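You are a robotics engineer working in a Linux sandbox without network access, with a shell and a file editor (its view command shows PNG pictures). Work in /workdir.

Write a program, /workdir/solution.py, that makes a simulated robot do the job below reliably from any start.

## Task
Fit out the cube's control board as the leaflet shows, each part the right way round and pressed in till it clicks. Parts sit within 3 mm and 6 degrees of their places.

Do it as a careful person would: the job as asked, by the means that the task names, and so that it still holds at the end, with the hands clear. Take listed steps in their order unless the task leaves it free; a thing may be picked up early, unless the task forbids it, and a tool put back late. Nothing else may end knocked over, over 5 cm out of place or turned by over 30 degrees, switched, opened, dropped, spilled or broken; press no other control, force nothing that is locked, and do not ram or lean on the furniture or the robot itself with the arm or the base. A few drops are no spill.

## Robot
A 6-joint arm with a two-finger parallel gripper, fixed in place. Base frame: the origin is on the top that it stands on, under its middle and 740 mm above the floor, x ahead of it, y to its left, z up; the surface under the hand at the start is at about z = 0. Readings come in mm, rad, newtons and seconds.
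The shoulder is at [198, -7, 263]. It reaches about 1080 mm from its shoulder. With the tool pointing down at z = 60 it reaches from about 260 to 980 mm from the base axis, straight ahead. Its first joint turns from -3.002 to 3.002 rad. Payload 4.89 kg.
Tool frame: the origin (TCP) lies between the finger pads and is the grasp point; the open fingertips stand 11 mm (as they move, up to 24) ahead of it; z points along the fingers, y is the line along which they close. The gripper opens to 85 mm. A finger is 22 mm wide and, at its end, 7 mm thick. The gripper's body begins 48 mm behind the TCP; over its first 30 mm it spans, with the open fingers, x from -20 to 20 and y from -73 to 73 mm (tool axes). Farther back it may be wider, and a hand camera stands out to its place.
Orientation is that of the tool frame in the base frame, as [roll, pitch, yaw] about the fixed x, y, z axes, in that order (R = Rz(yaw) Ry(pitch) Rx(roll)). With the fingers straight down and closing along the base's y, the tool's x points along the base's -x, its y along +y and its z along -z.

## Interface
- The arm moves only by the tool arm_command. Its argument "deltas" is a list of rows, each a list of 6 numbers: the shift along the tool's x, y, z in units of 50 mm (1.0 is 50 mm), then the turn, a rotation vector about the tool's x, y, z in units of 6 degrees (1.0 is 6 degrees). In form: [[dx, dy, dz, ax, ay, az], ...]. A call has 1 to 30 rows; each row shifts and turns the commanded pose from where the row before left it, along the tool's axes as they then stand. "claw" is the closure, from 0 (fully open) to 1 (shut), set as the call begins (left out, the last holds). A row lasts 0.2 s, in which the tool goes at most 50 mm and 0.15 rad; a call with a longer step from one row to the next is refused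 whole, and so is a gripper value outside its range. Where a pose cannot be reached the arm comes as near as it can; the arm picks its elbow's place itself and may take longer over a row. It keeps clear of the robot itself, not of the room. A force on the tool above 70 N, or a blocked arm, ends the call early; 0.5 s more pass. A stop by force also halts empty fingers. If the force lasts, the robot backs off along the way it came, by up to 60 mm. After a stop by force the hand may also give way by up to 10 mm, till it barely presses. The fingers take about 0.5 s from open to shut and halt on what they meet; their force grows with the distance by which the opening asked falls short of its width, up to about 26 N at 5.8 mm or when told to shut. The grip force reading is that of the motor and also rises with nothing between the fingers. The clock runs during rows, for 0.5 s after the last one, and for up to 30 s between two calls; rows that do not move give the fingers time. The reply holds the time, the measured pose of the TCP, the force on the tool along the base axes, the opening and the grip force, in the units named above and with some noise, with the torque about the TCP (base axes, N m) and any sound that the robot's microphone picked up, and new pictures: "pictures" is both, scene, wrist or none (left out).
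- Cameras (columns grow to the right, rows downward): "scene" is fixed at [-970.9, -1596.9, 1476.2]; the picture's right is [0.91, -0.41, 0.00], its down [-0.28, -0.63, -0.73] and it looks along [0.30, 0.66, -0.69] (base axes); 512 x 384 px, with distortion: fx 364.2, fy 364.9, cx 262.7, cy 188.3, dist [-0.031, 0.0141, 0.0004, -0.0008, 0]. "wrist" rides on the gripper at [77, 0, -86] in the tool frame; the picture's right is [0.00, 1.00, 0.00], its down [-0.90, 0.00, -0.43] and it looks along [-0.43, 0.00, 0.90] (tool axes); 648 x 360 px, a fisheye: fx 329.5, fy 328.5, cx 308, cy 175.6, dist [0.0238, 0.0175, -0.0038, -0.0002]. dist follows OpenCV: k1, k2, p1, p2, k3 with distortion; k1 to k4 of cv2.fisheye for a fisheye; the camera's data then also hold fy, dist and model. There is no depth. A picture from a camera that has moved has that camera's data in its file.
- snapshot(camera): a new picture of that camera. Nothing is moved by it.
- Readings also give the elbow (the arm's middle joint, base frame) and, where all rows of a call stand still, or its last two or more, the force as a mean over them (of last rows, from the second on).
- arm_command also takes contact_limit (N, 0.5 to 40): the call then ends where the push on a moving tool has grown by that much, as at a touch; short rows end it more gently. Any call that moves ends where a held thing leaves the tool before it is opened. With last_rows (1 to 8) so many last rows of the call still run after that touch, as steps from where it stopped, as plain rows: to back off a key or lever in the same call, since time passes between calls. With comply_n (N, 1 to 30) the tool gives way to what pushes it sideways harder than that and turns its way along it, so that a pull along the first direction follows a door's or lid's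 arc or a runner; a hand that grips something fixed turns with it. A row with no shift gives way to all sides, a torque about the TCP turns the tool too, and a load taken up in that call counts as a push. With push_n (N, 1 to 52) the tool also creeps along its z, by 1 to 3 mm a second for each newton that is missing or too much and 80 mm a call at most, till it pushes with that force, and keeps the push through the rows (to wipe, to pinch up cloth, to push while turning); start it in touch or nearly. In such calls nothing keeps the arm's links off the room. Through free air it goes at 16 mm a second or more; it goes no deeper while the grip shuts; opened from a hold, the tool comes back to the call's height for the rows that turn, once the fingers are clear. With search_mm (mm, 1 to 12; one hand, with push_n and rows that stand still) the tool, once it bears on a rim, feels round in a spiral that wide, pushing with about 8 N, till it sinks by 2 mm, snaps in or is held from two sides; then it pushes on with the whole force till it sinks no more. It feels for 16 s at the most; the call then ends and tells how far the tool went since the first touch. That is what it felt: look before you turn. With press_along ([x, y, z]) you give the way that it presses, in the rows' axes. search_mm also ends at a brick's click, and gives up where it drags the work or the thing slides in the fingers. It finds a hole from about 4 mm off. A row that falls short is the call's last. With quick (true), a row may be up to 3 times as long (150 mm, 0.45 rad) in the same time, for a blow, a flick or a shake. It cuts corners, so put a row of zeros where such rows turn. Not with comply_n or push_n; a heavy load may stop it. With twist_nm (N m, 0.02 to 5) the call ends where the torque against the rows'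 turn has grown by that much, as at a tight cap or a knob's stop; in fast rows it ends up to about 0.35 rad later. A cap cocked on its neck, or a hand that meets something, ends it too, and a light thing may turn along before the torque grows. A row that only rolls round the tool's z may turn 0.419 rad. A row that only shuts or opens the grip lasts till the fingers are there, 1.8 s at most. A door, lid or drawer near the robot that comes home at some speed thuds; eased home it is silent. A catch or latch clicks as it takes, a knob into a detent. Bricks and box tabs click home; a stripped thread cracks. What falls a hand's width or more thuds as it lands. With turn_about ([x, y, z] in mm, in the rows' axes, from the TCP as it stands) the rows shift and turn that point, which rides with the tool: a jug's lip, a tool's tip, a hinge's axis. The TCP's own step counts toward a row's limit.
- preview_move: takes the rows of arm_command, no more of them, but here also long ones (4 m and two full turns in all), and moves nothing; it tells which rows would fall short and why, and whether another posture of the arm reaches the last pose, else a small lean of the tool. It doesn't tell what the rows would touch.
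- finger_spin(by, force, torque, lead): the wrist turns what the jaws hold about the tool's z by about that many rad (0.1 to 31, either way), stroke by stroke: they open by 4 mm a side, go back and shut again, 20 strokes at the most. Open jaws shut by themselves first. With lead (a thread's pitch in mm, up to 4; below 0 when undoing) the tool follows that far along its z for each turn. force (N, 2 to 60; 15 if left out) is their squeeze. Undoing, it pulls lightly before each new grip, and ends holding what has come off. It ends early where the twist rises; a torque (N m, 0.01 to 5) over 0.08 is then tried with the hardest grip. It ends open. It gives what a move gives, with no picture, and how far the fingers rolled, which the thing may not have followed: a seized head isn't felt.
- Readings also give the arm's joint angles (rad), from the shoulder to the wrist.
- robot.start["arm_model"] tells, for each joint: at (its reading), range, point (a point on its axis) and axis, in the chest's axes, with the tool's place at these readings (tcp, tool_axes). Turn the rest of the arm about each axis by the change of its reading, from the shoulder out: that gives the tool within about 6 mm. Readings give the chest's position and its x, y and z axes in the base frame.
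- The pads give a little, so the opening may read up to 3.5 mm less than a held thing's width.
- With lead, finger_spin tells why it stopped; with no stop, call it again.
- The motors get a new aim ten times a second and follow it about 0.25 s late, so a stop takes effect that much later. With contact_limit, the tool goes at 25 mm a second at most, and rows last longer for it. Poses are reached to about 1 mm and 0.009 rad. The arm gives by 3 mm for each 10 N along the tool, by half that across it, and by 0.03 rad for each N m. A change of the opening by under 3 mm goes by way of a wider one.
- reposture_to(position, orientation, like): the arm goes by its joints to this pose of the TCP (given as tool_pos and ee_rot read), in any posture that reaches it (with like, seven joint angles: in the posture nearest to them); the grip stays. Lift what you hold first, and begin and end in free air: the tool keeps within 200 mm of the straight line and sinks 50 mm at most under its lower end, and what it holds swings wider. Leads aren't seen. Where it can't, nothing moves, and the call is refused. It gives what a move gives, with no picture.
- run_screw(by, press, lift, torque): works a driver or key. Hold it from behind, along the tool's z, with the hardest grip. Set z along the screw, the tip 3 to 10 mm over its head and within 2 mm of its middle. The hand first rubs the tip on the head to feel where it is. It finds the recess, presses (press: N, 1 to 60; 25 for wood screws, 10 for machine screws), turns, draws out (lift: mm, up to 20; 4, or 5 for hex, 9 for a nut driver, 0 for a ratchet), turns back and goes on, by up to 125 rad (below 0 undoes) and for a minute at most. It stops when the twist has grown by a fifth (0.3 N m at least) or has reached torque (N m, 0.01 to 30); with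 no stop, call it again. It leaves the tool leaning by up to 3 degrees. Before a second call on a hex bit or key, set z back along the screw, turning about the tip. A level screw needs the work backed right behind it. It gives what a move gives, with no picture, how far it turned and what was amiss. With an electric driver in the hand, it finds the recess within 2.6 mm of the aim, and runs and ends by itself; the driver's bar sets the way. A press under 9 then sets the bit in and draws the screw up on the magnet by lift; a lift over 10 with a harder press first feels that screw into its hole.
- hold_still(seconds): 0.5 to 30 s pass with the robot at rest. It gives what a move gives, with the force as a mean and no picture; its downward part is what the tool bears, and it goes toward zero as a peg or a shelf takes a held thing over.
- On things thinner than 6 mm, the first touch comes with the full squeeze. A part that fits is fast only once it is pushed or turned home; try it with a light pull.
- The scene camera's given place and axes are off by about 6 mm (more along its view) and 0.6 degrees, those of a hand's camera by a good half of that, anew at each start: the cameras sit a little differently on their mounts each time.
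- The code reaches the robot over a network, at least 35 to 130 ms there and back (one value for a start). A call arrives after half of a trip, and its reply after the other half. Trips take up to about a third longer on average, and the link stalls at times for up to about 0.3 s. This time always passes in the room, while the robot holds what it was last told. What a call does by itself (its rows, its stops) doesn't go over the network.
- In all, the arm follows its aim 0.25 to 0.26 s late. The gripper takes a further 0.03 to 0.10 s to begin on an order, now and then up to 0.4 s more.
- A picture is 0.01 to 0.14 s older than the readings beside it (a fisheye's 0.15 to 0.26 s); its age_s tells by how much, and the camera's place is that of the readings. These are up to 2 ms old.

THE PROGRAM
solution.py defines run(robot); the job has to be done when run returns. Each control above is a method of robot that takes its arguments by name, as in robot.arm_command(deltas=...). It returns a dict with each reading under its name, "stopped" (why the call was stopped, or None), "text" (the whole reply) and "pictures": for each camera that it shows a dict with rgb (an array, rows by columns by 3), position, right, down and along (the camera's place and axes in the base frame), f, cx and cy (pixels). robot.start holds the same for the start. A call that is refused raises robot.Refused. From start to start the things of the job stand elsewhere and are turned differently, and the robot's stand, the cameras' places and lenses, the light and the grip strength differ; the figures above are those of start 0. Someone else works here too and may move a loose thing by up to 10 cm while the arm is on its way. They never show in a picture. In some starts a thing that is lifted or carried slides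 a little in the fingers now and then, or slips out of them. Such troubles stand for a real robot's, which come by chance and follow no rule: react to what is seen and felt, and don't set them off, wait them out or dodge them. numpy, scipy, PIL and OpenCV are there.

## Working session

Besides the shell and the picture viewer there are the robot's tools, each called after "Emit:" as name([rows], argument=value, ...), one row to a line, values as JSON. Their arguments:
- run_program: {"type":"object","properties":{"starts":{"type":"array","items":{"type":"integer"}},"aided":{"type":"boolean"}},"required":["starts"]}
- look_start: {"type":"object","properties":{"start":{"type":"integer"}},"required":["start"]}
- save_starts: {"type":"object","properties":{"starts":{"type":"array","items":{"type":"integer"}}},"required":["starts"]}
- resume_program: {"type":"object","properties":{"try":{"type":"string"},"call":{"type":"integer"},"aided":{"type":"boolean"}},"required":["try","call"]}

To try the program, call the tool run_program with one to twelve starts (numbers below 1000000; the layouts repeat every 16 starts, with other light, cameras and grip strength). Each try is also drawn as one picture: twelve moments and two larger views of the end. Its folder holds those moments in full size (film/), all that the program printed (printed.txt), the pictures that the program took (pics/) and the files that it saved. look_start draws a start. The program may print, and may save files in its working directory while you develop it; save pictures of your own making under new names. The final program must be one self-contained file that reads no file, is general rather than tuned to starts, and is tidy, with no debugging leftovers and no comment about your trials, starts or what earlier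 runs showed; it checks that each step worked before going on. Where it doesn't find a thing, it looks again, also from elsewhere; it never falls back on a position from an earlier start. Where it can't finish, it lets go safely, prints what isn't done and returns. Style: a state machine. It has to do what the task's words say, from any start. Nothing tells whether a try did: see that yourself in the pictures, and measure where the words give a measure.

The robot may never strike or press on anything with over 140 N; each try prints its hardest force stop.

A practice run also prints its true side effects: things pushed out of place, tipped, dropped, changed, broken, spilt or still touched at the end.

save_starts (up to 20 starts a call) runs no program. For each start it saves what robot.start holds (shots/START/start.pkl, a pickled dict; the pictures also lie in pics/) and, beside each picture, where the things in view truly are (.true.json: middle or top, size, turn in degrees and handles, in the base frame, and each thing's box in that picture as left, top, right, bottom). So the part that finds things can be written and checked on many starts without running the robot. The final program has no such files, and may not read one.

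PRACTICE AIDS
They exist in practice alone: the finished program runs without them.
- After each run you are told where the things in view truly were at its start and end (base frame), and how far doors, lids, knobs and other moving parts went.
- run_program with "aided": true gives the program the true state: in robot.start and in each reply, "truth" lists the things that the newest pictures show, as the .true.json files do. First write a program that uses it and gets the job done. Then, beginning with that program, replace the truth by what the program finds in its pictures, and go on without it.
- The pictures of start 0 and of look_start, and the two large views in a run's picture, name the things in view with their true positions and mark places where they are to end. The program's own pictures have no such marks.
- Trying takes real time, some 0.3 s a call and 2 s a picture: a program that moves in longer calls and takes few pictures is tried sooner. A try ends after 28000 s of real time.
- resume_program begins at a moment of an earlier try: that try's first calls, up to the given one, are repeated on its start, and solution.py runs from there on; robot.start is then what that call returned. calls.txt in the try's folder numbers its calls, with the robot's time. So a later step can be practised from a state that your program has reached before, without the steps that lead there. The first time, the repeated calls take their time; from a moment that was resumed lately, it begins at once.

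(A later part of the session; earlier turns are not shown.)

```bash
cd /workdir; cat src/20_things.py; sed -n 20,140p src/30_body.py
```

```text
# -------------------------------------------------------------------------------- the job's things
# Every part's frame has its origin under its plug and, once the part is seated, the board's axes:
# x to the right and y upward in the leaflet's view from above.

TABLE_SIZE = np.array([1200., 800.])
BOARD_TOP, HOLDER_TOP = 16.6, 10.


def shell(paint, width, depth, x=0., y=0., keyed=False, height=8.):
    """The socket for a plug of this width and depth; a keyed one has a gap in its wall at +y."""
    wall, inner = 1.6, width + .8
    far_wall = [(inner / 2 - 2, side * (inner / 4 + 1)) for side in (-1, 1)] if keyed else [(inner, 0)]
    return ([box(paint, wall, depth + 4, 0, height, x + side * (inner + wall) / 2, y) for side in (-1, 1)]
            + [box(paint, size, wall, 0, height, x + at, y + depth / 2 + 1.2) for size, at in far_wall]
            + [box(paint, inner, wall, 0, height, x, y - depth / 2 - 1.2), box('black', inner, depth + .8, 0, .1, x, y)])


class Kind:
    """A sort of part. body is the solid that the fingers hold, crown the point that is pressed."""

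    def __init__(self, name, body, others, socket, places, crown, seat=0., symmetry=1, top_heavy=False, stiff=False):
        self.name, self.body, self.places, self.seat = name, body, places, seat
        self.top_heavy, self.stiff = top_heavy, stiff
        self.turns = [turned('z', 360 * i / symmetry) for i in range(symmetry)]
        self.shape, self.socket, self.crown = Shape(body, *others), Shape(*socket), np.array(crown, float)
        self.points = np.vstack([surface_points(solid, 6) for solid in self.shape.solids])
        self.travel = self.socket.high[:, 2].max() - seat

    def resting(self, tilt):
        """The pose in which the part, tilted like this, rests on z = 0 with its middle over the origin."""
        x, y, _ = apply(tilt, self.shape.middle)
        return shifted(-x, -y, -apply(tilt, self.shape.corners)[..., 2].min()) @ tilt

    def rests(self):
        """The ways in which the part can lie: the faces of its hull that have its middle over them."""
        points = self.shape.corners.reshape(-1, 3)
        weight = (self.shape.middle + self.shape.corners[0].mean(0)) / 2
        rests = []
        for *normal, offset in sorted(ConvexHull(points).equations.tolist(), key=lambda plane: -np.dot(plane, (*weight, 1))):
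            tilt = turned('x', np.degrees(np.arccos(-normal[2]))) @ turned('z', np.degrees(np.arctan2(-normal[0], 1e-9 - normal[1])))
            face = cv2.convexHull(apply(tilt, points[points @ normal + offset > -.15])[:, :2].astype(F32))
            known = any((rest @ turn)[2, :3] @ normal < -.985 for rest in rests for turn in self.turns)
            if not known and cv2.pointPolygonTest(face, apply(tilt, weight)[:2].tolist(), True) > 1:
                rests.append(self.resting(tilt))
        return rests


def module(name, paint, size, half_pitch, lengths, fittings, places, crown, crosswise=False):
    """A small circuit board on a long and a short header."""
    headers = [(5, n, side * half_pitch, 0) for n, side in zip(lengths, (-1, 1))]
    if crosswise:
        headers = [(depth, width, 0, -x) for width, depth, x, _ in headers]
    feet = [box('black', width - .4, depth - .4, 0, 9.5, x, y) for width, depth, x, y in headers]
    sockets = [solid for header in headers for solid in shell('black', *header)]
    return Kind(name, box(paint, *size, 9.5, 11.05), feet + fittings, sockets, places, crown, stiff=True)


def capacitor(diameter, top, y):
    return [rod('black', diameter, 11, top - .1, 0, y), rod('steel', diameter, top - .1, top, 0, y)]


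def terminal_block(name, paint, poles, places):
    others = [box(paint, 5 * poles - .3, 6.7, 0, 9.4), box(paint, 3, 1.8, 1, 9.4, 0, 4.25)]
    for x in 5 * (np.arange(poles) - (poles - 1) / 2):
        others += [rod('steel', 3.6, 23.9, 23.91, x, -2), box('black', 3.2, .01, 11.8, 16.8, x, -7.9)]
    return Kind(name, box(paint, 5 * poles + 1.9, 13.8, 9.4, 23.9, 0, -1), others,
                shell('white', 5 * poles, 7, keyed=True), places, (0, 0, 24))


def row(y):
    return [(x, y) for x in (-122, -76, -30)]


KINDS = (  # in the order of the leaflet's steps
    module('processor', 'charcoal', (31.6, 58), 11, (48, 36),
           [box('steel', 16, 22, 11, 14.3, 0, 11.8), box('steel', 9, 8, 11, 14.2, 0, -25), box('black', 8, 8, 11, 12.3, 0, -9)],
           [(72, -14)], (0, 0, 14.3)),
    module('gyro', 'purple', (25.8, 25.7), 8, (18, 10),
           [box('black', 8.2, 8.2, 11, 13.3, 0, -1.9), box('white', 5.6, 2, 11, 11.1, 0, 7.3), box('white', 2.6, 2.6, 11, 11.1, 0, 9.6)],
           [(22, -54)], (0, 0, 13.5)),
    module('regulator', 'green', (27.8, 45.7), 9, (36, 24),
           [box('charcoal', 12.2, 12.2, 11, 18.2), *capacitor(7.6, 22.2, 15), *capacitor(7.6, 22.2, -15)],
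           [(22, 12)], (0, 0, 18.2)),
    module('display', 'white', (37.8, 37.9), 13.5, (28, 16),
           [box('charcoal', 35, 23.6, 11, 15, 0, 4.2), box('orange', 12, 9, 11, 11.3, 0, -12)],
           [(119, -48)], (0, 0, 15), crosswise=True),
    module('radio', 'blue', (25.8, 39.8), 8, (26, 16), [box('steel', 11, 17.9, 11, 14.4, 0, -4)], [(121, 46)], (0, 0, 14.4)),
    module('driver', 'red', (27.8, 35.8), 9, (28, 18),
           [box('fins', 12.9, 18.4, 11, 13.2, 0, -5.2), *capacitor(6.2, 20, 11.4)]
           + [box('fins', 1.15, 18.4, 13.2, 25, 2.93 * i, -5.2) for i in range(-2, 3)], row(-8), (0, 0, 25)),
    Kind('fuse', box('yellow', 18.4, 3.9, 8.3, 18.5), [box('yellow', 18.8, 5.3, 18.5, 21), box('steel', 14.5, 1.5, 0, 8.3)],
         shell('white', 14.8, 1.5), row(36), (0, 0, 21), symmetry=2, top_heavy=True),
    terminal_block('green block', 'lime', 3, row(68)),
    Kind('relay', box('teal', 19.7, 15.5, 9.4, 26), [box('black', 13.8, 10.2, 0, 9.4), box('black', 3, 1.8, 1, 9.4, 0, 6)],
         shell('white', 14.3, 10.5, keyed=True), [(72, 62)], (0, 0, 26)),
    terminal_block('orange block', 'orange', 2, [(22, 68)]),
    Kind('knob', rod('grey', 18.2, .01, 15.8), [rod('black', 6.5, 0, .01)],
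         [box('steel', 13.8, 13.8, 0, 6.8), rod('steel', 8.5, 6.8, 9.4), rod('steel', 5, 9.4, 21)],
         row(-58), (0, 0, 16), seat=10.4, symmetry=12),
)
PROCESSOR, GYRO, REGULATOR, DISPLAY, RADIO, DRIVER, FUSE, GREEN_BLOCK, RELAY, ORANGE_BLOCK, KNOB = KINDS


def moved(solid, x, y, z):
    return solid._replace(low=np.add(solid.low, (x, y, z)), high=np.add(solid.high, (x, y, z)))


BOARD = Shape(box('green', 290, 170, 15, BOARD_TOP), box('grey', 304, 184, 0, 5),
              *[moved(solid, *place, BOARD_TOP) for kind in KINDS for place in kind.places for solid in kind.socket.solids])
POCKETS = ([(FUSE, x, -45) for x in (-42, 0, 42)] + [(GREEN_BLOCK, x, 0) for x in (-42, 0, 42)]
           + [(ORANGE_BLOCK, -42, 45), (RELAY, 42, 45)])
HOLDER = Shape(box('tray', 128, 136, 0, HOLDER_TOP),
               *[moved(solid, x, y, 9)._replace(paint='tray') for kind, x, y in POCKETS for solid in kind.socket.solids[:-1]])
LEAFLET = Shape(box('white', 420, 160, 0, 325, 0, 80))  # the panel and the space under it, from its front edge
LEAFLET_LEAN = turned('x', -35)
    side = np.cos(base) * (0, 1, 0) - np.sin(base) * (1, 0, 0)
    at_elbow = SHOULDER + UPPER_ARM * (np.sin(shoulder) * ahead + np.cos(shoulder) * UP)
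    at_end = at_elbow + FOREARM * (np.sin(shoulder + elbow) * ahead + np.cos(shoulder + elbow) * UP)
    pitch = shoulder + elbow - first
    back = np.sin(pitch) * UP - np.cos(pitch) * ahead
    along = np.cos(second) * side - np.sin(second) * (np.sin(pitch) * ahead + np.cos(pitch) * UP)
    return at_elbow, at_end, at_end + SIDESTEP * side - WRIST * back, side, back, along


def tool_pose(joints):
    _, _, wrist, _, back, along = arm_points(joints)
    roll = np.asarray(joints)[..., 5:]
    x = np.cos(roll) * back + np.sin(roll) * np.cross(along, back)
    pose = np.zeros(roll.shape[:-1] + (4, 4))
    pose[..., :3, :] = np.stack([x, np.cross(along, x), along, wrist + HAND * along], -1)
    pose[..., 3, 3] = 1
    return pose


def joints_for(pose, flip):
    """Joint angles for one or many tool poses, with the wrist bent one way (1) or the other (-1); NaN if none."""
    along, x = pose[..., :3, 2], pose[..., :3, 0]
    wrist = pose[..., :3, 3] - HAND * along - SHOULDER
    with np.errstate(invalid='ignore', divide='ignore'):
        base = np.arctan2(wrist[..., 1], wrist[..., 0]) - np.arcsin(SIDESTEP / length(wrist[..., :2]))
        ahead = np.stack([np.cos(base), np.sin(base), 0 * base], -1)
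        second = flip * np.arccos(along[..., 1] * ahead[..., 0] - along[..., 0] * ahead[..., 1])
        pitch = np.arctan2(-flip * (along * ahead).sum(-1), -flip * along[..., 2])
        out, height = (wrist * ahead).sum(-1) - WRIST * np.cos(pitch), wrist[..., 2] + WRIST * np.sin(pitch)
        elbow = np.arccos((out ** 2 + height ** 2 - UPPER_ARM ** 2 - FOREARM ** 2) / (2 * UPPER_ARM * FOREARM))
        shoulder = np.arctan2(out, height) - np.arctan2(FOREARM * np.sin(elbow), UPPER_ARM + FOREARM * np.cos(elbow))
        first = (shoulder + elbow - pitch + 1.9 - .6 * flip) % (2 * np.pi) - 1.9 + .6 * flip
    back = np.sin(pitch)[..., None] * UP - np.cos(pitch)[..., None] * ahead
    roll = np.arctan2(-(back * pose[..., :3, 1]).sum(-1), (back * x).sum(-1))
    return np.stack([base, shoulder, elbow, first, second, roll], -1)


def within_range(joints):
    """Whether the joints are within their ranges and the wrist is away from its straight position."""
    return ((joints > JOINT_LOW) & (joints < JOINT_HIGH)).all(-1) & (abs(joints[..., 4]) > .35)


def posture_for(pose):
    joints = joints_for(pose, 1)
    return joints if within_range(joints) else joints_for(pose, -1)


# The links as rows of balls: base column, shoulder, upper arm, elbow, forearm and three wrist links.
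LINKS = ([72] * 4, [72] * 2, [58] * 9, [66] * 2, [68, 62, 50] + [46] * 6, [52] * 3, [54] * 3, [50] * 4)
LINK_RADII = np.concatenate(LINKS).astype(float)
LINK_INDEX = np.repeat(np.arange(len(LINKS)), [len(link) for link in LINKS])


def link_centres(joints):
    elbow, end, wrist, side, back, along = arm_points(joints)
    shoulder = np.broadcast_to(SHOULDER, side.shape)
    spans = ((shoulder - 140 * UP, shoulder + 10 * UP), (shoulder + 80 * side, shoulder + 150 * side),
             (shoulder + 138 * side, elbow + 138 * side), (elbow + 150 * side, elbow + 75 * side),
             (elbow + 7 * side, end + 7 * side), (end - 12 * side, end + 90 * side),
             (end + SIDESTEP * side + 24 * back, wrist - 15 * back), (wrist - 20 * along, wrist + 100 * along))
    return np.concatenate([np.linspace(a, b, len(link), axis=-2) for (a, b), link in zip(spans, LINKS)], -2)


def fingertip(opening):
    """How far the fingertips stand ahead of the TCP."""
    return np.sqrt(57.5 ** 2 - (opening / 2 - 5.7) ** 2) - 33.2


def finger_solids(opening):
    """Pads, their brackets and the linkage of both fingers, in the tool frame."""
    tip, half = fingertip(opening), opening / 2
    pieces = [(11, half, half + 7.5, tip - 37.5, tip), (7.5, half + 7, half + 13, tip - 30, tip - 5.5),
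              (7.5, half + 7, half + 16, tip - 40, tip - 9), (13.5, half + 1, half + 20, tip - 52, tip - 36),
              (19.5, half + 1, half + 15, tip - 56, tip - 38)]
    for share in (0, .33, .67, 1):
        y, z = half + 25.5 + share * (30 - .85 * half), tip - 51 - share * (13 + tip + .5 * half)
        pieces.append((13.5, y - 7, y + 6.5, z - 9, z + 6))
        y, z = half + 7.5 + share * (5.7 - half), tip - 52 - share * (22 + tip)
        pieces.append((19.5, y - 7, y + 7, z - 7, z + 7))
    return [box('black', 2 * x, outer - inner, bottom, top, 0, side * (inner + outer) / 2)
            for x, inner, outer, bottom, top in pieces for side in (1, -1)]


PALM = (box('black', 76, 86, -140, -76), box('black', 20, 54, -130, -78, -44), box('black', 66, 36, -122, -80, 64))


@functools.lru_cache(maxsize=None)
def hand_balls(opening):
    """Points all over the hand, in the tool frame, each with the room that it is to be given."""
    fingers = finger_solids(opening)
    points = np.vstack([surface_points(solid, 4.5) for solid in fingers[:6]]
                       + [surface_points(solid, 14) for solid in fingers[6:] + list(PALM)])
    return points, np.clip((fingertip(opening) - 12 - points[:, 2]) / 14, 0, 6)


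@functools.lru_cache(maxsize=None)
def hand_outline(opening):
    """Fewer points of the hand, for the way through free air."""
    fingers = finger_solids(opening)
    return np.vstack([surface_points(solid, 30) for solid in fingers[:2] + fingers[6:12] + fingers[18:20] + list(PALM)])


def self_gaps(joints, hand):
    """The least room between the robot's own pieces, for each posture with its points of the hand."""
    def between(points, radii, links):
        balls = centres[:, links]
        squares = (points ** 2).sum(-1)[..., None] + (balls ** 2).sum(-1)[:, None] - 2 * points @ balls.swapaxes(1, 2)
        return ((np.sqrt(abs(squares)) - LINK_RADII[links]).min(-1) - radii).min(-1)

    centres, moving, wrist = link_centres(joints), LINK_INDEX >= 1, LINK_INDEX >= 5
    return np.min([(STAND.gaps(centres[:, moving]) - LINK_RADII[moving]).min(-1), STAND.gaps(hand).min(-1),
                   between(centres[:, wrist], LINK_RADII[wrist], LINK_INDEX <= 2), between(hand, 0, LINK_INDEX <= 4)], 0)
```

```bash
cd /workdir && ls && wc -l src/*.py && cat build.sh && cat src/90_job.py
```

```text
__pycache__
build.sh
dev
pics
runs
shots
solution.py
src
start0
   137 src/10_geometry.py
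   118 src/20_things.py
    44 src/25_colours.py
   131 src/30_body.py
   210 src/40_camera.py
   572 src/50_finding.py
   195 src/60_room.py
   254 src/70_grasps.py
    74 src/80_arm.py
   503 src/90_job.py
  2238 total
#!/bin/sh
# build.sh [dev-file]: dev/sol.py is the plain program; solution.py gets the dev hooks appended if given
cd /workdir; cat src/*.py > dev/sol.py; cat src/*.py $1 > solution.py; python -m py_compile solution.py


# ----------------------------------------------------------------------------- the state machine

STIFFNESS = 2.7  # N for each mm that the arm gives
PATIENCE, LAST_PATIENCE = 16, 22  # the setbacks after which a place is put off, and given up


class Job:
    """Each state is a method that does one step, checks it and returns the next state."""

    def __init__(self, robot):
        self.arm, self.scene = Arm(robot), Scene()
        self.random = np.random.default_rng(0)
        self.overviews, self.close_ups, self.leads, self.trail, self.last_route = [], [], [], [], []
        self.setbacks, self.patience, self.tight = Counter(), PATIENCE, TIGHT
        self.cells = self.unseen = self.place = self.part = self.plan = self.held = None
        self.to_socket, self.inspections, self.doubted = False, 0, []
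        self.stage = self.orient  # the state to go on with after a setback

    def run(self):
        state = self.stage
        while state:
            try:
                state = state()
            except Exception as setback:  # also a refused call or a picture that can't be fitted: the hand is made safe first
                print(f'{state.__name__}: {setback}')
                self.setbacks[self.place] += 1
                state = self.recover if self.setbacks[self.place] < self.patience + 5 else self.finish

    # ---- moves that several states use

    def room(self):
        return Room(self.scene, self.arm.joints, self.part, self.tight)

    def hand(self, opening=None):
        """The outline of the hand, at its widest on the way to this opening, and of what it holds."""
        outline = hand_outline(min(round(max(self.arm.opening, opening or 0)), 85))
        return outline if self.held is None else np.vstack([outline, apply(self.held, self.part.kind.points)])

    def travel(self, find_route, **options):
        """Takes a route through free air; where there is none from here, the empty hand first goes back the way it came."""
        arm, route = self.arm, find_route(self.room())
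        if route is None and self.last_route and self.held is None:
            reached = np.argmin([length((tool - arm.tool)[:3, 3]) + angle_between(tool, arm.tool) for tool in self.last_route])
            way_back, self.last_route = self.last_route[:max(reached, 1)][::-1], []
            arm.move(way_back)
            route = find_route(self.room())
        if route is None:
            raise NoWay('there is no free way')
        self.last_route = [arm.tool] + route
        arm.move(route, **options)

    def view(self, tools, costs):
        """Takes a picture from the best of these poses."""
        opening = 85 if self.held is None else None
        self.travel(lambda room: room.route_to_best(tools, costs, self.hand(opening)), opening=opening, look=True)
        return self.arm.picture

    def view_of(self, point, radius, distance, earlier=()):
        return self.view(*self.room().close_views(point, radius, distance, earlier))

    def approach(self, access, opening=None, look=True):
        """Goes through free air to where an access begins."""
        goal, hand, laden = joints_for(shifted(*access.way[0]) @ access.tool, access.flip), self.hand(opening), self.held is not None
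        self.travel(lambda room: room.route(goal, hand, laden) or room.route(goal, hand, laden, 300), opening=opening, look=look)
        if self.arm.joints[4] * access.flip < 0:
            raise Setback('the wrist is bent the wrong way')

    def descend(self, access, tool, height):
        """Follows an access, ready to stop at a touch, till this high above the tool pose."""
        for shift in [*access.way[1:-2], height * UP]:
            self.trail.append(self.arm.tool)
            if self.arm.move([shifted(*shift) @ tool], step=5, limit=6):
                raise Touch('the hand met something on its way down')

    def withdraw(self, look=False):
        """Goes straight up, and back into free air the way that the hand came."""
        trail, self.trail = self.trail[::-1], []
        rise = (trail[0] - self.arm.tool)[2, 3] if trail else self.room().floor - apply(self.arm.tool, self.hand())[:, 2].min()
        if trail or look or rise > 3:
            self.arm.move([shifted(z=max(rise, 0)) @ self.arm.tool] + trail, step=20, look=look)

    def lose_part(self, point):
        """Forgets where the part was, and marks the table round the point where it was last as worth a look."""
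        self.scene.loose = [part for part in self.scene.loose if part is not self.part]
        self.held, self.leads, self.close_ups = None, [point * (1, 1, 0) + 15 * UP] * 3, []
        self.unseen = np.maximum(self.unseen, 4 * np.exp(-(length(self.cells[:, :2] - point[:2]) / 150) ** 2))

    def leave_part(self):
        """Notes the part as lying loose about where the hand has left it."""
        self.part.doubt, self.part.area, self.close_ups = 3, np.inf, []
        self.scene.loose = [part for part in self.scene.loose if part is not self.part] + [self.part]

    def again(self, state, cost=.5):
        """The state, unless the place has had too many tries."""
        self.setbacks[self.place] += cost
        return state if self.setbacks[self.place] < self.patience else self.choose

    def overview(self):
        """Takes a picture of as much of the unseen table as can be had; None if there is nothing left to see."""
        def share_seen(picture):
            return scene.in_sight(picture, self.cells) * np.clip((680 - length(self.cells - picture.eye)) / 200, 0, .9)

        scene, arm, tools = self.scene, self.arm, []
        for cell in self.random.choice(self.cells, 1200, p=self.unseen / self.unseen.sum()):
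            slant = twisted((0, 0, 0), (*self.random.normal(0, .35, 2), 0)) @ turned('z', self.random.uniform(0, 360))
            tools.append(shifted(*cell) @ slant @ POINTING_DOWN @ turned('y', 18) @ shifted(*-CAMERA[:3, 3]))
            tools[-1][:3, 3] += self.random.uniform(250, 520) * slant[:3, 2]
        room, tools = self.room(), np.array(tools)
        free = np.min([room.pose_costs(tools, flip, 85, -8) for flip in FLIPS], 0) < 4
        tools = tools[free & (apply_each(tools, hand_outline(85))[..., 2].min(1) > room.floor)][:120]
        sights = (Picture(arm.picture.data, arm.lens, arm.balance, tool, posture_for(tool), 85) for tool in tools)
        gains = np.array([self.unseen @ share_seen(sight) for sight in sights])
        if gains.max(initial=0) < 1.5:
            return None
        picture = self.view(tools, 15 * (1 - gains / gains.max()))
        self.unseen *= 1 - share_seen(picture)
        return picture

    def take_in(self, picture, lost=None):
        if self.scene.holder is not None:
            follow_holder(self.scene, picture)
        recheck_parts(self.scene, picture, self.part)
        spot_parts(self.scene, picture, lost)

    def follow_board(self):
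        """Brings the board's pose up to date from the latest picture or, if it has been moved, from a wider view."""
        def in_hand():
            return self.part if self.held is None else Part(self.part.kind, self.arm.tool @ self.held)

        scene, views = self.scene, []
        board = track_board(scene, self.arm.picture, scene.board, in_hand())
        while board is None and len(views) < 3:
            views.append(self.view_of(scene.board[:3, 3], 100, 260, views))
            board = track_board(scene, views[-1], find_board(views[-1])[0], in_hand(), rough=True)
        if board is None:
            raise Setback('the board is not to be seen')
        before, scene.board = scene.board, board
        if length((board - before)[:3, 3]) > 4:
            scene.loose = [part for part in scene.loose if part is self.part or not scene.on_board(part.middle, 5)]

    # ---- the states

    def orient(self):
        """Finds the table, and with it the wall, in the fixed camera's picture."""
        robot, scene = self.arm.robot, self.scene
        reply = robot.snapshot(camera='scene') if self.setbacks else robot.start
        scene.table = find_table(reply['pictures']['scene'])
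        if scene.table is None:
            raise Setback('the table is not to be seen')
        cells = square(scene.table[:3, 3], 720, 20, 8).reshape(-1, 3)
        self.cells = cells[scene.on_table(cells, 20) & (STAND.gaps(cells) > 40)]
        self.unseen, self.stage = np.where(scene.on_table(self.cells, 90), 1, .3), self.survey
        return self.stage

    def survey(self):
        """Looks over the table from high up till the board and the leaflet are known."""
        self.withdraw()
        scene, picture = self.scene, self.overview()
        if picture is None or len(self.overviews) > 20:
            self.unseen[:] = 1
            raise Setback('the board or the leaflet is not to be seen')
        if not self.overviews:
            self.arm.balance[:] = colour_balance(picture, self.cells)
        self.overviews.append((picture, *find_board(picture)))
        pictures, boards, scores = zip(*self.overviews)
        if self.unseen.mean() > .16 and len(pictures) < 6 or max(scores) < .5:
            return self.survey
        scene.table, scene.board = fit_table(scene, pictures), boards[np.argmax(scores)]
        scene.leaflet = find_leaflet(scene, pictures)
        self.stage = self.survey if scene.leaflet is None else self.calibrate
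        return self.stage

    def calibrate(self):
        """Looks at the board from four sides to learn how the camera sits."""
        scene, self.close_ups = self.scene, []
        for x, y in ((-50, 10), (50, -10), (-50, -10), (50, 10)):
            self.close_ups.append(self.view_of(apply(scene.board, (x, y, BOARD_TOP)), 60, 185, self.close_ups))
        board = calibrate_lens(scene, self.close_ups)
        if board is None:
            scene.board = find_board(self.close_ups[-1])[0]
            raise Setback('the views of the board do not agree')
        scene.board, self.stage = board, self.take_stock
        return self.stage

    def take_stock(self):
        """Notes exactly where the leaflet, the holder and the loose parts are."""
        scene, overviews, pictures = self.scene, [picture for picture, _, _ in self.overviews], self.close_ups
        leaflet, scene.holder = find_leaflet(scene, overviews + pictures), find_holder(scene, overviews)
        if leaflet is not None:
            scene.leaflet = leaflet
        if scene.holder is not None:
            with contextlib.suppress(NoWay):
                pictures.append(self.view_of(scene.holder[:3, 3], 50, 250))
                scene.holder = fit_holder(scene.holder, pictures[-1])
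        for picture in overviews + pictures:
            self.take_in(picture)
        self.stage = self.choose
        return self.stage

    def choose(self):
        """Takes the next place of the leaflet's order, and a part for it."""
        def drawback(part):
            return (30 * self.setbacks[part] + 200 * max(.45 - part.quality, 0)
                    - scene.room_round(part) - 90 * scene.on_board(part.middle))

        scene, self.part = self.scene, None
        self.place = next((place for place in PLACES if place not in scene.filled and self.setbacks[place] < self.patience), None)
        if self.place is None:
            last_round, self.patience = self.patience == LAST_PATIENCE, LAST_PATIENCE
            return self.inspect if last_round else self.choose
        parts = [part for part in scene.loose if part.kind is self.place.kind]
        if self.leads or not parts:
            return self.search
        self.part, self.close_ups = min(parts, key=drawback), []
        return self.look

    def search(self):
        """Looks for a part of the wanted kind: first where one was lost, then wherever the table is least known."""
        kind, known = self.place.kind, list(self.scene.loose)
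        if self.leads:
            lead = self.leads.pop()
            picture = self.view_of(lead, 50, 240, self.close_ups)
            self.close_ups.append(picture)
            if self.scene.on_board(lead, 20):
                self.follow_board()
        else:
            picture = self.overview()
        if picture is None or self.unseen.mean() < .01 and not self.leads:
            self.unseen[:], self.leads = 1, [apply(self.scene.board, (x, 0, BOARD_TOP)) for x in (-70, 70, -70, 70)]
            self.scene.false_leads.clear()
            self.setbacks[self.place] += 3
        if picture is None:
            raise Setback(f'no {kind.name} is to be seen')
        self.take_in(picture, kind)
        if any(part.kind is kind and all(length(part.middle - other.middle) > 8 for other in known) for part in self.scene.loose):
            self.leads = []
        return self.choose

    def look(self):
        """Sees from close by how the part lies; from three sides, unless it lies free on the table and all went well so far."""
        scene, part = self.scene, self.part
        self.close_ups.append(self.view_of(part.middle, part.kind.shape.radius, 175, self.close_ups))
        if scene.on_board(part.middle, 20):
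            self.follow_board()
        wanted = 3 if not self.locate() else 2 if self.setbacks[part] else 1
        if len(self.close_ups) < wanted:
            return self.look
        place = scene.socket_holding(part)
        if place and not part.jammed:
            self.place = place
            scene.loose.remove(part)
            return self.press
        return self.make_plan

    def locate(self):
        """Fits the part to its close-ups and tells whether it lies free; one that isn't there is forgotten."""
        scene, part, self.close_ups = self.scene, self.part, self.close_ups[-4:]
        found, picture = locate_part(scene, part, self.close_ups), self.close_ups[-1]
        if found.quality > min(.05 * len(self.close_ups), .15) - .02 and not scene.is_fitted(found):
            part.pose, part.doubt, part.quality, part.area = found.pose, found.doubt, max(found.quality, part.quality), found.area
        elif found.quality > -.2 and len(self.close_ups) == 1:
            return False
        elif part.quality < .3:
            scene.loose.remove(part)
            scene.false_leads.append(part.middle)
            self.part = None
        else:
            self.lose_part(part.middle)
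        self.take_in(picture)
        if part not in scene.loose:
            raise Setback(f'the {part.kind.name} is not where it was seen')
        return scene.lies_free(found, part)

    def make_plan(self):
        self.plan, self.to_socket = plan_transfer(self.room(), self.part, self.place)
        return self.nudge if self.plan is NO_PLAN or self.setbacks[self.part] % 4 == 3 else self.pick

    def nudge(self):
        """Pushes a part that can't be grasped to where the fingers have room."""
        arm, part = self.arm, self.part
        access, push = plan_nudge(self.room(), part, self.random)
        if access is NO_ACCESS:
            self.setbacks[self.place] += 2
            raise Setback(f'the {part.kind.name} cannot be reached where it lies')
        self.setbacks[part] = 0
        self.approach(access, 0, look=False)
        self.descend(access, access.tool, 0)
        arm.move([shifted(*push) @ access.tool], step=2, limit=5)
        part.pose = shifted(*(arm.tool - access.tool)[:2, 3] * .8) @ part.pose
        self.leave_part()
        arm.move([access.tool], step=8)
        self.withdraw()
        return self.again(self.look, 1)

    def pick(self):
        arm, part, grasp, access = self.arm, self.part, self.plan.grasp, self.plan.pick
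        self.approach(access, access.opening)
        planned = part.pose
        if not still_there(self.scene, part, arm.picture, 4):
            self.close_ups = []
            return self.again(self.look)
        self.close_ups.append(arm.picture)
        self.locate()
        if not same_pose(part.kind, part.pose, planned, 2, 5):
            return self.again(self.make_plan)
        tool = part.pose @ inverse(planned) @ access.tool
        self.descend(access, tool, 4)
        if grasp.height or apply(part.pose, part.kind.points)[:, 2].min() > 1:
            arm.move([tool], step=1.2, limit=3)
        else:
            arm.move([shifted(z=-2) @ tool], step=.6, limit=2)
            arm.shift(UP * (max(arm.force[2], 0) / STIFFNESS + .4))
        if abs(arm.tool - tool)[2, 3] > 2:
            raise Setback('the fingers did not get down beside the part')
        arm.move([], opening=0)
        if not -3.5 < arm.opening - grasp.width < 1.8:
            raise Setback('the fingers did not close on the part')
        self.scene.loose.remove(part)
        self.held, part.jammed, arm.latched = between_pads(part.kind, inverse(arm.tool) @ part.pose), False, False
        return self.lever if part.wedged else self.lift

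    def lever(self):
        """Tips a part slowly out of the pocket that it is wedged in, while the table keeps the holder level."""
        tipped = self.plan.drop.tool @ self.held
        self.arm.move([part_way(self.part.pose, tipped, share) @ inverse(self.held) for share in np.linspace(0, 1, 140)], limit=20)
        self.part.pose, self.to_socket = self.arm.tool @ self.held, True
        self.trail = [shifted(*shift) @ self.arm.tool for shift in self.plan.drop.way[:-1]]
        return self.lift

    def lift(self):
        """Lifts the part, and feels that it came along and that the holder didn't."""
        arm, part, trail = self.arm, self.part, self.trail
        self.withdraw()
        self.check_hold()
        levered, part.wedged = part.wedged, self.scene.beside(self.scene.holder, HOLDER, part.middle) < 0 and arm.weigh() > .7
        if not part.wedged:
            return self.carry if self.to_socket and not levered else self.set_down
        self.trail = trail
        arm.move(trail + [part.pose @ inverse(self.held)], step=3, limit=12)
        self.let_go(self.plan.pick.opening)
        self.leave_part()
        self.withdraw()
        return self.again(self.look, 1)

    def check_hold(self):
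        if self.arm.opening < self.plan.grasp.width - 3.5:
            raise Setback('the part has left the fingers')

    def grasp_now(self):
        return self.plan.grasp._replace(tool=inverse(self.held))

    def carry(self):
        """Brings the part over its socket, and sees whether the board and the part are still where they were."""
        scene, kind, steady = self.scene, self.part.kind, False
        for _ in range(4):
            planned = scene.seated_pose(self.place)
            self.approach(self.plan.drop)
            self.check_hold()
            picture, slide = self.arm.picture, slide_in_hand(kind, self.held, self.arm.picture)
            self.held = self.held @ shifted(z=-slide)
            if slide > 5:
                raise Setback('the part has slid too far in the fingers')
            if not steady:
                self.follow_board()
            steady = same_pose(kind, planned, scene.seated_pose(self.place), 4, 3)
            if steady and picture is self.arm.picture:
                return self.insert
            self.plan = self.plan._replace(drop=socket_site(self.room(), self.place).access(self.plan.grasp, self.plan.drop.flip))
            if self.plan.drop is NO_ACCESS:
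                break
        raise Setback('the socket cannot be reached with the part held like this')

    def insert(self):
        """Feels for the socket's mouth with light strokes, each where it is likeliest to be, and pushes the part in."""
        arm, kind, access = self.arm, self.part.kind, self.plan.drop
        rim = shifted(z=kind.travel) @ self.scene.seated_pose(self.place)
        at_rim = min((rim @ turn @ inverse(self.held) for turn in kind.turns), key=lambda tool: angle_between(tool, access.tool))
        self.descend(access, at_rim, 4)
        offsets, force = square((0, 0), 2.5, .25, 0).reshape(-1, 3), 12 if kind.stiff else 8
        belief, fits = (1 + length(offsets) ** 2) ** -2, np.exp(-(cdist(offsets, offsets) / .7) ** 2)
        for stroke in range(8):
            aim = shifted(*offsets[(fits @ belief).argmax()]) @ at_rim
            arm.move([shifted(z=1.5) @ aim, shifted(z=1 - kind.travel - force / STIFFNESS) @ aim], step=1, limit=force)
            depth = (at_rim - arm.tool)[2, 3]
            if arm.latched or depth > max(3.5 - .6 * stroke, 1.7):
                return self.release
            belief *= 1 - .9 * np.exp(-(length((offsets - (arm.tool - at_rim)[:3, 3])[:, :2]) / .7) ** 2)
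            arm.shift(UP * (max(depth, 0) + 1.5 + arm.force[2] / STIFFNESS))
        raise Setback(f'the {kind.name} does not enter its socket')

    def let_go(self, opening):
        """Takes the load off the fingers and opens them."""
        arm = self.arm
        if arm.force[2] > 4:
            arm.shift(UP * (arm.force[2] - 2.5) / STIFFNESS)
        self.part.pose, self.held = arm.tool @ self.held, None
        arm.move([], opening=opening)

    def release(self):
        self.let_go(self.plan.drop.opening)
        self.withdraw(look=not self.arm.latched)
        if not self.arm.latched and not stands_in_socket(self.scene, self.place, self.arm.picture):
            raise Setback(f'the {self.part.kind.name} does not stand in its socket')
        return self.tick_off if self.arm.latched else self.press

    def set_down(self):
        """Lays the part on the table, where it can be grasped anew."""
        arm, part, access = self.arm, self.part, self.plan.drop
        if self.to_socket:
            access = plan_set_down(self.room(), part.kind, self.grasp_now())
        if access is NO_ACCESS:
            raise Setback('there is no spot to lay the part on')
        self.to_socket = True
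        self.approach(access, look=False)
        with contextlib.suppress(Touch):  # a part that has slid in the fingers reaches the table early
            self.descend(access, access.tool, 8)
            arm.move([shifted(z=-5) @ access.tool], step=.6, limit=2)
        self.let_go(access.opening)
        self.leave_part()
        self.withdraw()
        return self.again(self.look)

    def press(self):
        """Feels that the part is in its socket, and presses it home with the shut fingertips, no harder than it takes."""
        arm, kind, access = self.arm, self.place.kind, plan_press(self.room(), self.place)
        if access is NO_ACCESS:
            raise Setback('there is no room to press the part home')
        self.approach(access, 0, look=False)
        self.part.jammed, arm.latched = True, False
        self.descend(access, access.tool, kind.travel + 1)
        for force in (4, 36, 40, 40) if kind.stiff else (3, 12, 20, 30):
            arm.move([shifted(z=-force / STIFFNESS - 2) @ access.tool], step=1.2, limit=force)
            height = (arm.tool - access.tool)[2, 3]
            if arm.latched or not -2.5 < height < kind.travel - .5:
                break
        self.withdraw()
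        if not arm.latched and not -2.5 < height < .7:
            raise Setback(f'the {kind.name} does not click home')
        return self.tick_off

    def tick_off(self):
        self.scene.filled.add(self.place)
        self.tight = TIGHT
        print(f'The {self.place.kind.name} is in.')
        return self.choose

    def recover(self):
        """Gets the hand empty and into free air, and keeps track of the part."""
        arm, scene = self.arm, self.scene
        self.setbacks[self.part] += self.part is not None
        if arm.fell_short:
            self.tight = min(self.tight + 4, ROOMY)
        if self.held is not None:
            arm.move([])
            if arm.latched:
                return self.release
            if arm.opening < 3:
                self.lose_part((arm.tool @ self.held)[:3, 3])
        elif arm.shut and arm.opening > 3:
            arm.move([], opening=arm.opening + 6)
        elif self.part and self.part not in scene.loose and not self.leads:
            self.leave_part()
        self.withdraw()
        return self.stage if self.held is None else self.set_down

    def inspect(self):
        """Looks over the board once more; a part that may have come loose is pressed again."""
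        scene, pictures = self.scene, []
        self.inspections += 1
        if self.inspections == 1:
            for x in (-60, 60, -60, 60):
                pictures.append(self.view_of(apply(scene.board, (x, 0, BOARD_TOP)), 70, 230, pictures))
                self.follow_board()
            for place in scene.filled:
                corners = apply(scene.seated_pose(place), place.kind.shape.corners)
                verdicts = [stands_in_socket(scene, place, picture) for picture in pictures if picture.shows(corners).all()]
                if verdicts and not any(verdicts) or self.arm.clicks < len(scene.filled):
                    self.doubted.append(place)
        if not self.doubted:
            return self.finish
        self.place = self.doubted.pop()
        self.part = Part(self.place.kind, scene.seated_pose(self.place))
        scene.filled.remove(self.place)
        return self.press

    def finish(self):
        """Lets go of whatever is still held, lifts the hand clear and tells what isn't done."""
        arm = self.arm
        try:
            if self.held is not None:
                arm.shift(-UP * (apply(arm.tool, self.hand())[:, 2].min() + 3), step=3, limit=3)
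                self.let_go(arm.opening + 8)
            self.withdraw()
        except (Setback, arm.robot.Refused) as setback:
            print(f'finish: {setback}')
        left = [place.kind.name for place in PLACES if place not in self.scene.filled]
        print('Not fitted: ' + ', '.join(left) if left else 'The board is fitted out.')


def run(robot):
    Job(robot).run()
```

```bash
cd /workdir && cat src/80_arm.py src/20_things.py && cat dev/x_seat.py
```

```text
# ------------------------------------------------------------------------------ moving the arm

class Setback(Exception):
    """A step didn't have the effect that it should have had."""


class NoWay(Setback):
    """The arm can't get to where it should go."""


class Touch(Setback):
    """The hand, or what it holds, met something sooner than was planned."""


class Arm:
    """The robot's controls and its latest readings."""

    def __init__(self, robot):
        self.robot, self.lens, self.balance = robot, np.zeros(10), np.ones(3, F32)
        self.shut, self.latched, self.clicks = False, False, 0
        self.read(robot.start)

    def read(self, reply):
        self.tool = shifted(*reply['tool_pos'])
        self.tool[:3, :3] = Rotation.from_euler('xyz', reply['ee_rot']).as_matrix()
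        readings = np.delete(reply['joint angles'], 2)
        joints = joints_for(self.tool, np.sign(readings[4]))
        self.joints = joints if abs(joints - readings).max() < .1 else readings
        self.opening, self.force = reply['grip_width'], np.array(reply.get('mean force', reply['ft_force']))
        self.stopped, self.fell_short = reply['stopped'], any(key.startswith('out of reach') for key in reply)
        heard = str(reply.get('heard', ''))
        if 'snap' in heard or 'pop' in heard:
            self.latched = heard.rfind('snap') > heard.rfind('pop')
            self.clicks += heard.count('snap') - heard.count('pop')
        if 'wrist' in reply['pictures']:
            self.picture = Picture(reply['pictures']['wrist'], self.lens, self.balance, self.tool, self.joints, self.opening)

    def rows_along(self, tools, step):
        rows, here = [], self.tool
        for tool in tools:
            change, here = inverse(here) @ tool, tool
            turn = Rotation.from_matrix(change[:3, :3]).as_rotvec()
            count = int(max(length(change[:3, 3]) / step, length(turn) / .148)) + 1
            for i in range(count):
                shift = Rotation.from_rotvec(-turn * i / count).apply(change[:3, 3])
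                rows.append((np.r_[shift / 50, np.degrees(turn) / 6] / count).tolist())
        return rows

    def move(self, tools, step=48., limit=None, opening=None, look=False):
        """Goes through these poses, step mm to a row. With a limit (N) it stops at a touch, and tells whether it did."""
        tools, options = list(tools), {}
        if limit:
            options['contact_limit'] = float(limit)
        if opening is not None:
            options['claw'], self.shut = float(np.clip(1 - opening / 85, 0, 1)), opening == 0
        while True:
            count = max(n for n in range(min(len(tools), 28) + 1) if len(self.rows_along(tools[:n], step)) <= 28)
            rows, tools = self.rows_along(tools[:max(count, 1)], step)[:28], tools[count:]
            if not tools and (look or not rows):
                rows += [[0.] * 6] * 2
            self.read(self.robot.arm_command(deltas=rows, pictures='wrist' if look and not tools else 'none', **options))
            if self.fell_short or self.stopped and not (limit and 'as much as was asked' in self.stopped):
                raise Setback(self.stopped or 'the arm fell short of a pose')
            if self.stopped or not tools:
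                return bool(self.stopped)

    def shift(self, vector, **options):
        return self.move([shifted(*vector) @ self.tool], **options)

    def weigh(self):
        self.read(self.robot.hold_still(seconds=1))
        return -self.force[2]


# -------------------------------------------------------------------------------- the job's things
# Every part's frame has its origin under its plug and, once the part is seated, the board's axes:
# x to the right and y upward in the leaflet's view from above.

TABLE_SIZE = np.array([1200., 800.])
BOARD_TOP, HOLDER_TOP = 16.6, 10.


def shell(paint, width, depth, x=0., y=0., keyed=False, height=8.):
    """The socket for a plug of this width and depth; a keyed one has a gap in its wall at +y."""
    wall, inner = 1.6, width + .8
    far_wall = [(inner / 2 - 2, side * (inner / 4 + 1)) for side in (-1, 1)] if keyed else [(inner, 0)]
    return ([box(paint, wall, depth + 4, 0, height, x + side * (inner + wall) / 2, y) for side in (-1, 1)]
            + [box(paint, size, wall, 0, height, x + at, y + depth / 2 + 1.2) for size, at in far_wall]
            + [box(paint, inner, wall, 0, height, x, y - depth / 2 - 1.2), box('black', inner, depth + .8, 0, .1, x, y)])


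class Kind:
    """A sort of part. body is the solid that the fingers hold, crown the point that is pressed."""

    def __init__(self, name, body, others, socket, places, crown, seat=0., symmetry=1, top_heavy=False, stiff=False):
        self.name, self.body, self.places, self.seat = name, body, places, seat
        self.top_heavy, self.stiff = top_heavy, stiff
        self.turns = [turned('z', 360 * i / symmetry) for i in range(symmetry)]
        self.shape, self.socket, self.crown = Shape(body, *others), Shape(*socket), np.array(crown, float)
        self.points = np.vstack([surface_points(solid, 6) for solid in self.shape.solids])
        self.travel = self.socket.high[:, 2].max() - seat

    def resting(self, tilt):
        """The pose in which the part, tilted like this, rests on z = 0 with its middle over the origin."""
        x, y, _ = apply(tilt, self.shape.middle)
        return shifted(-x, -y, -apply(tilt, self.shape.corners)[..., 2].min()) @ tilt

    def rests(self):
        """The ways in which the part can lie: the faces of its hull that have its middle over them."""
        points = self.shape.corners.reshape(-1, 3)
        weight = (self.shape.middle + self.shape.corners[0].mean(0)) / 2
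        rests = []
        for *normal, offset in sorted(ConvexHull(points).equations.tolist(), key=lambda plane: -np.dot(plane, (*weight, 1))):
            tilt = turned('x', np.degrees(np.arccos(-normal[2]))) @ turned('z', np.degrees(np.arctan2(-normal[0], 1e-9 - normal[1])))
            face = cv2.convexHull(apply(tilt, points[points @ normal + offset > -.15])[:, :2].astype(F32))
            known = any((rest @ turn)[2, :3] @ normal < -.985 for rest in rests for turn in self.turns)
            if not known and cv2.pointPolygonTest(face, apply(tilt, weight)[:2].tolist(), True) > 1:
                rests.append(self.resting(tilt))
        return rests


def module(name, paint, size, half_pitch, lengths, fittings, places, crown, crosswise=False):
    """A small circuit board on a long and a short header."""
    headers = [(5, n, side * half_pitch, 0) for n, side in zip(lengths, (-1, 1))]
    if crosswise:
        headers = [(depth, width, 0, -x) for width, depth, x, _ in headers]
    feet = [box('black', width - .4, depth - .4, 0, 9.5, x, y) for width, depth, x, y in headers]
    sockets = [solid for header in headers for solid in shell('black', *header)]
    return Kind(name, box(paint, *size, 9.5, 11.05), feet + fittings, sockets, places, crown, stiff=True)


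def capacitor(diameter, top, y):
    return [rod('black', diameter, 11, top - .1, 0, y), rod('steel', diameter, top - .1, top, 0, y)]


def terminal_block(name, paint, poles, places):
    others = [box(paint, 5 * poles - .3, 6.7, 0, 9.4), box(paint, 3, 1.8, 1, 9.4, 0, 4.25)]
    for x in 5 * (np.arange(poles) - (poles - 1) / 2):
        others += [rod('steel', 3.6, 23.9, 23.91, x, -2), box('black', 3.2, .01, 11.8, 16.8, x, -7.9)]
    return Kind(name, box(paint, 5 * poles + 1.9, 13.8, 9.4, 23.9, 0, -1), others,
                shell('white', 5 * poles, 7, keyed=True), places, (0, 0, 24))


def row(y):
    return [(x, y) for x in (-122, -76, -30)]


KINDS = (  # in the order of the leaflet's steps
    module('processor', 'charcoal', (31.6, 58), 11, (48, 36),
           [box('steel', 16, 22, 11, 14.3, 0, 11.8), box('steel', 9, 8, 11, 14.2, 0, -25), box('black', 8, 8, 11, 12.3, 0, -9)],
           [(72, -14)], (0, 0, 14.3)),
    module('gyro', 'purple', (25.8, 25.7), 8, (18, 10),
           [box('black', 8.2, 8.2, 11, 13.3, 0, -1.9), box('white', 5.6, 2, 11, 11.1, 0, 7.3), box('white', 2.6, 2.6, 11, 11.1, 0, 9.6)],
           [(22, -54)], (0, 0, 13.5)),
    module('regulator', 'green', (27.8, 45.7), 9, (36, 24),
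           [box('charcoal', 12.2, 12.2, 11, 18.2), *capacitor(7.6, 22.2, 15), *capacitor(7.6, 22.2, -15)],
           [(22, 12)], (0, 0, 18.2)),
    module('display', 'white', (37.8, 37.9), 13.5, (28, 16),
           [box('charcoal', 35, 23.6, 11, 15, 0, 4.2), box('orange', 12, 9, 11, 11.3, 0, -12)],
           [(119, -48)], (0, 0, 15), crosswise=True),
    module('radio', 'blue', (25.8, 39.8), 8, (26, 16), [box('steel', 11, 17.9, 11, 14.4, 0, -4)], [(121, 46)], (0, 0, 14.4)),
    module('driver', 'red', (27.8, 35.8), 9, (28, 18),
           [box('fins', 12.9, 18.4, 11, 13.2, 0, -5.2), *capacitor(6.2, 20, 11.4)]
           + [box('fins', 1.15, 18.4, 13.2, 25, 2.93 * i, -5.2) for i in range(-2, 3)], row(-8), (0, 0, 25)),
    Kind('fuse', box('yellow', 18.4, 3.9, 8.3, 18.5), [box('yellow', 18.8, 5.3, 18.5, 21), box('steel', 14.5, 1.5, 0, 8.3)],
         shell('white', 14.8, 1.5), row(36), (0, 0, 21), symmetry=2, top_heavy=True),
    terminal_block('green block', 'lime', 3, row(68)),
    Kind('relay', box('teal', 19.7, 15.5, 9.4, 26), [box('black', 13.8, 10.2, 0, 9.4), box('black', 3, 1.8, 1, 9.4, 0, 6)],
         shell('white', 14.3, 10.5, keyed=True), [(72, 62)], (0, 0, 26)),
    terminal_block('orange block', 'orange', 2, [(22, 68)]),
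    Kind('knob', rod('grey', 18.2, .01, 15.8), [rod('black', 6.5, 0, .01)],
         [box('steel', 13.8, 13.8, 0, 6.8), rod('steel', 8.5, 6.8, 9.4), rod('steel', 5, 9.4, 21)],
         row(-58), (0, 0, 16), seat=10.4, symmetry=12),
)
PROCESSOR, GYRO, REGULATOR, DISPLAY, RADIO, DRIVER, FUSE, GREEN_BLOCK, RELAY, ORANGE_BLOCK, KNOB = KINDS


def moved(solid, x, y, z):
    return solid._replace(low=np.add(solid.low, (x, y, z)), high=np.add(solid.high, (x, y, z)))


BOARD = Shape(box('green', 290, 170, 15, BOARD_TOP), box('grey', 304, 184, 0, 5),
              *[moved(solid, *place, BOARD_TOP) for kind in KINDS for place in kind.places for solid in kind.socket.solids])
POCKETS = ([(FUSE, x, -45) for x in (-42, 0, 42)] + [(GREEN_BLOCK, x, 0) for x in (-42, 0, 42)]
           + [(ORANGE_BLOCK, -42, 45), (RELAY, 42, 45)])
HOLDER = Shape(box('tray', 128, 136, 0, HOLDER_TOP),
               *[moved(solid, x, y, 9)._replace(paint='tray') for kind, x, y in POCKETS for solid in kind.socket.solids[:-1]])
LEAFLET = Shape(box('white', 420, 160, 0, 325, 0, 80))  # the panel and the space under it, from its front edge
LEAFLET_LEAN = turned('x', -35)

def run(robot):
    arm = Arm(robot); home = arm.tool.copy()
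    def tell(s):
        o = robot.snapshot(camera='wrist')
        print(s, arm.tool[:3, 3], arm.force, [(t['name'][:8], t['centre'], t['tilt']) for t in o['truth'] if length(np.subtract(t['centre'], home[:3, 3])) < 35])
    tell('start')
    arm.shift(-UP * 9, step=1, limit=16); tell('pushed')
    if arm.force[2] > 4: arm.shift(UP * (arm.force[2] - 2.5) / STIFFNESS)
    arm.move([], opening=arm.opening + 7); tell('open')
    arm.shift(UP * 40); tell('up')
```

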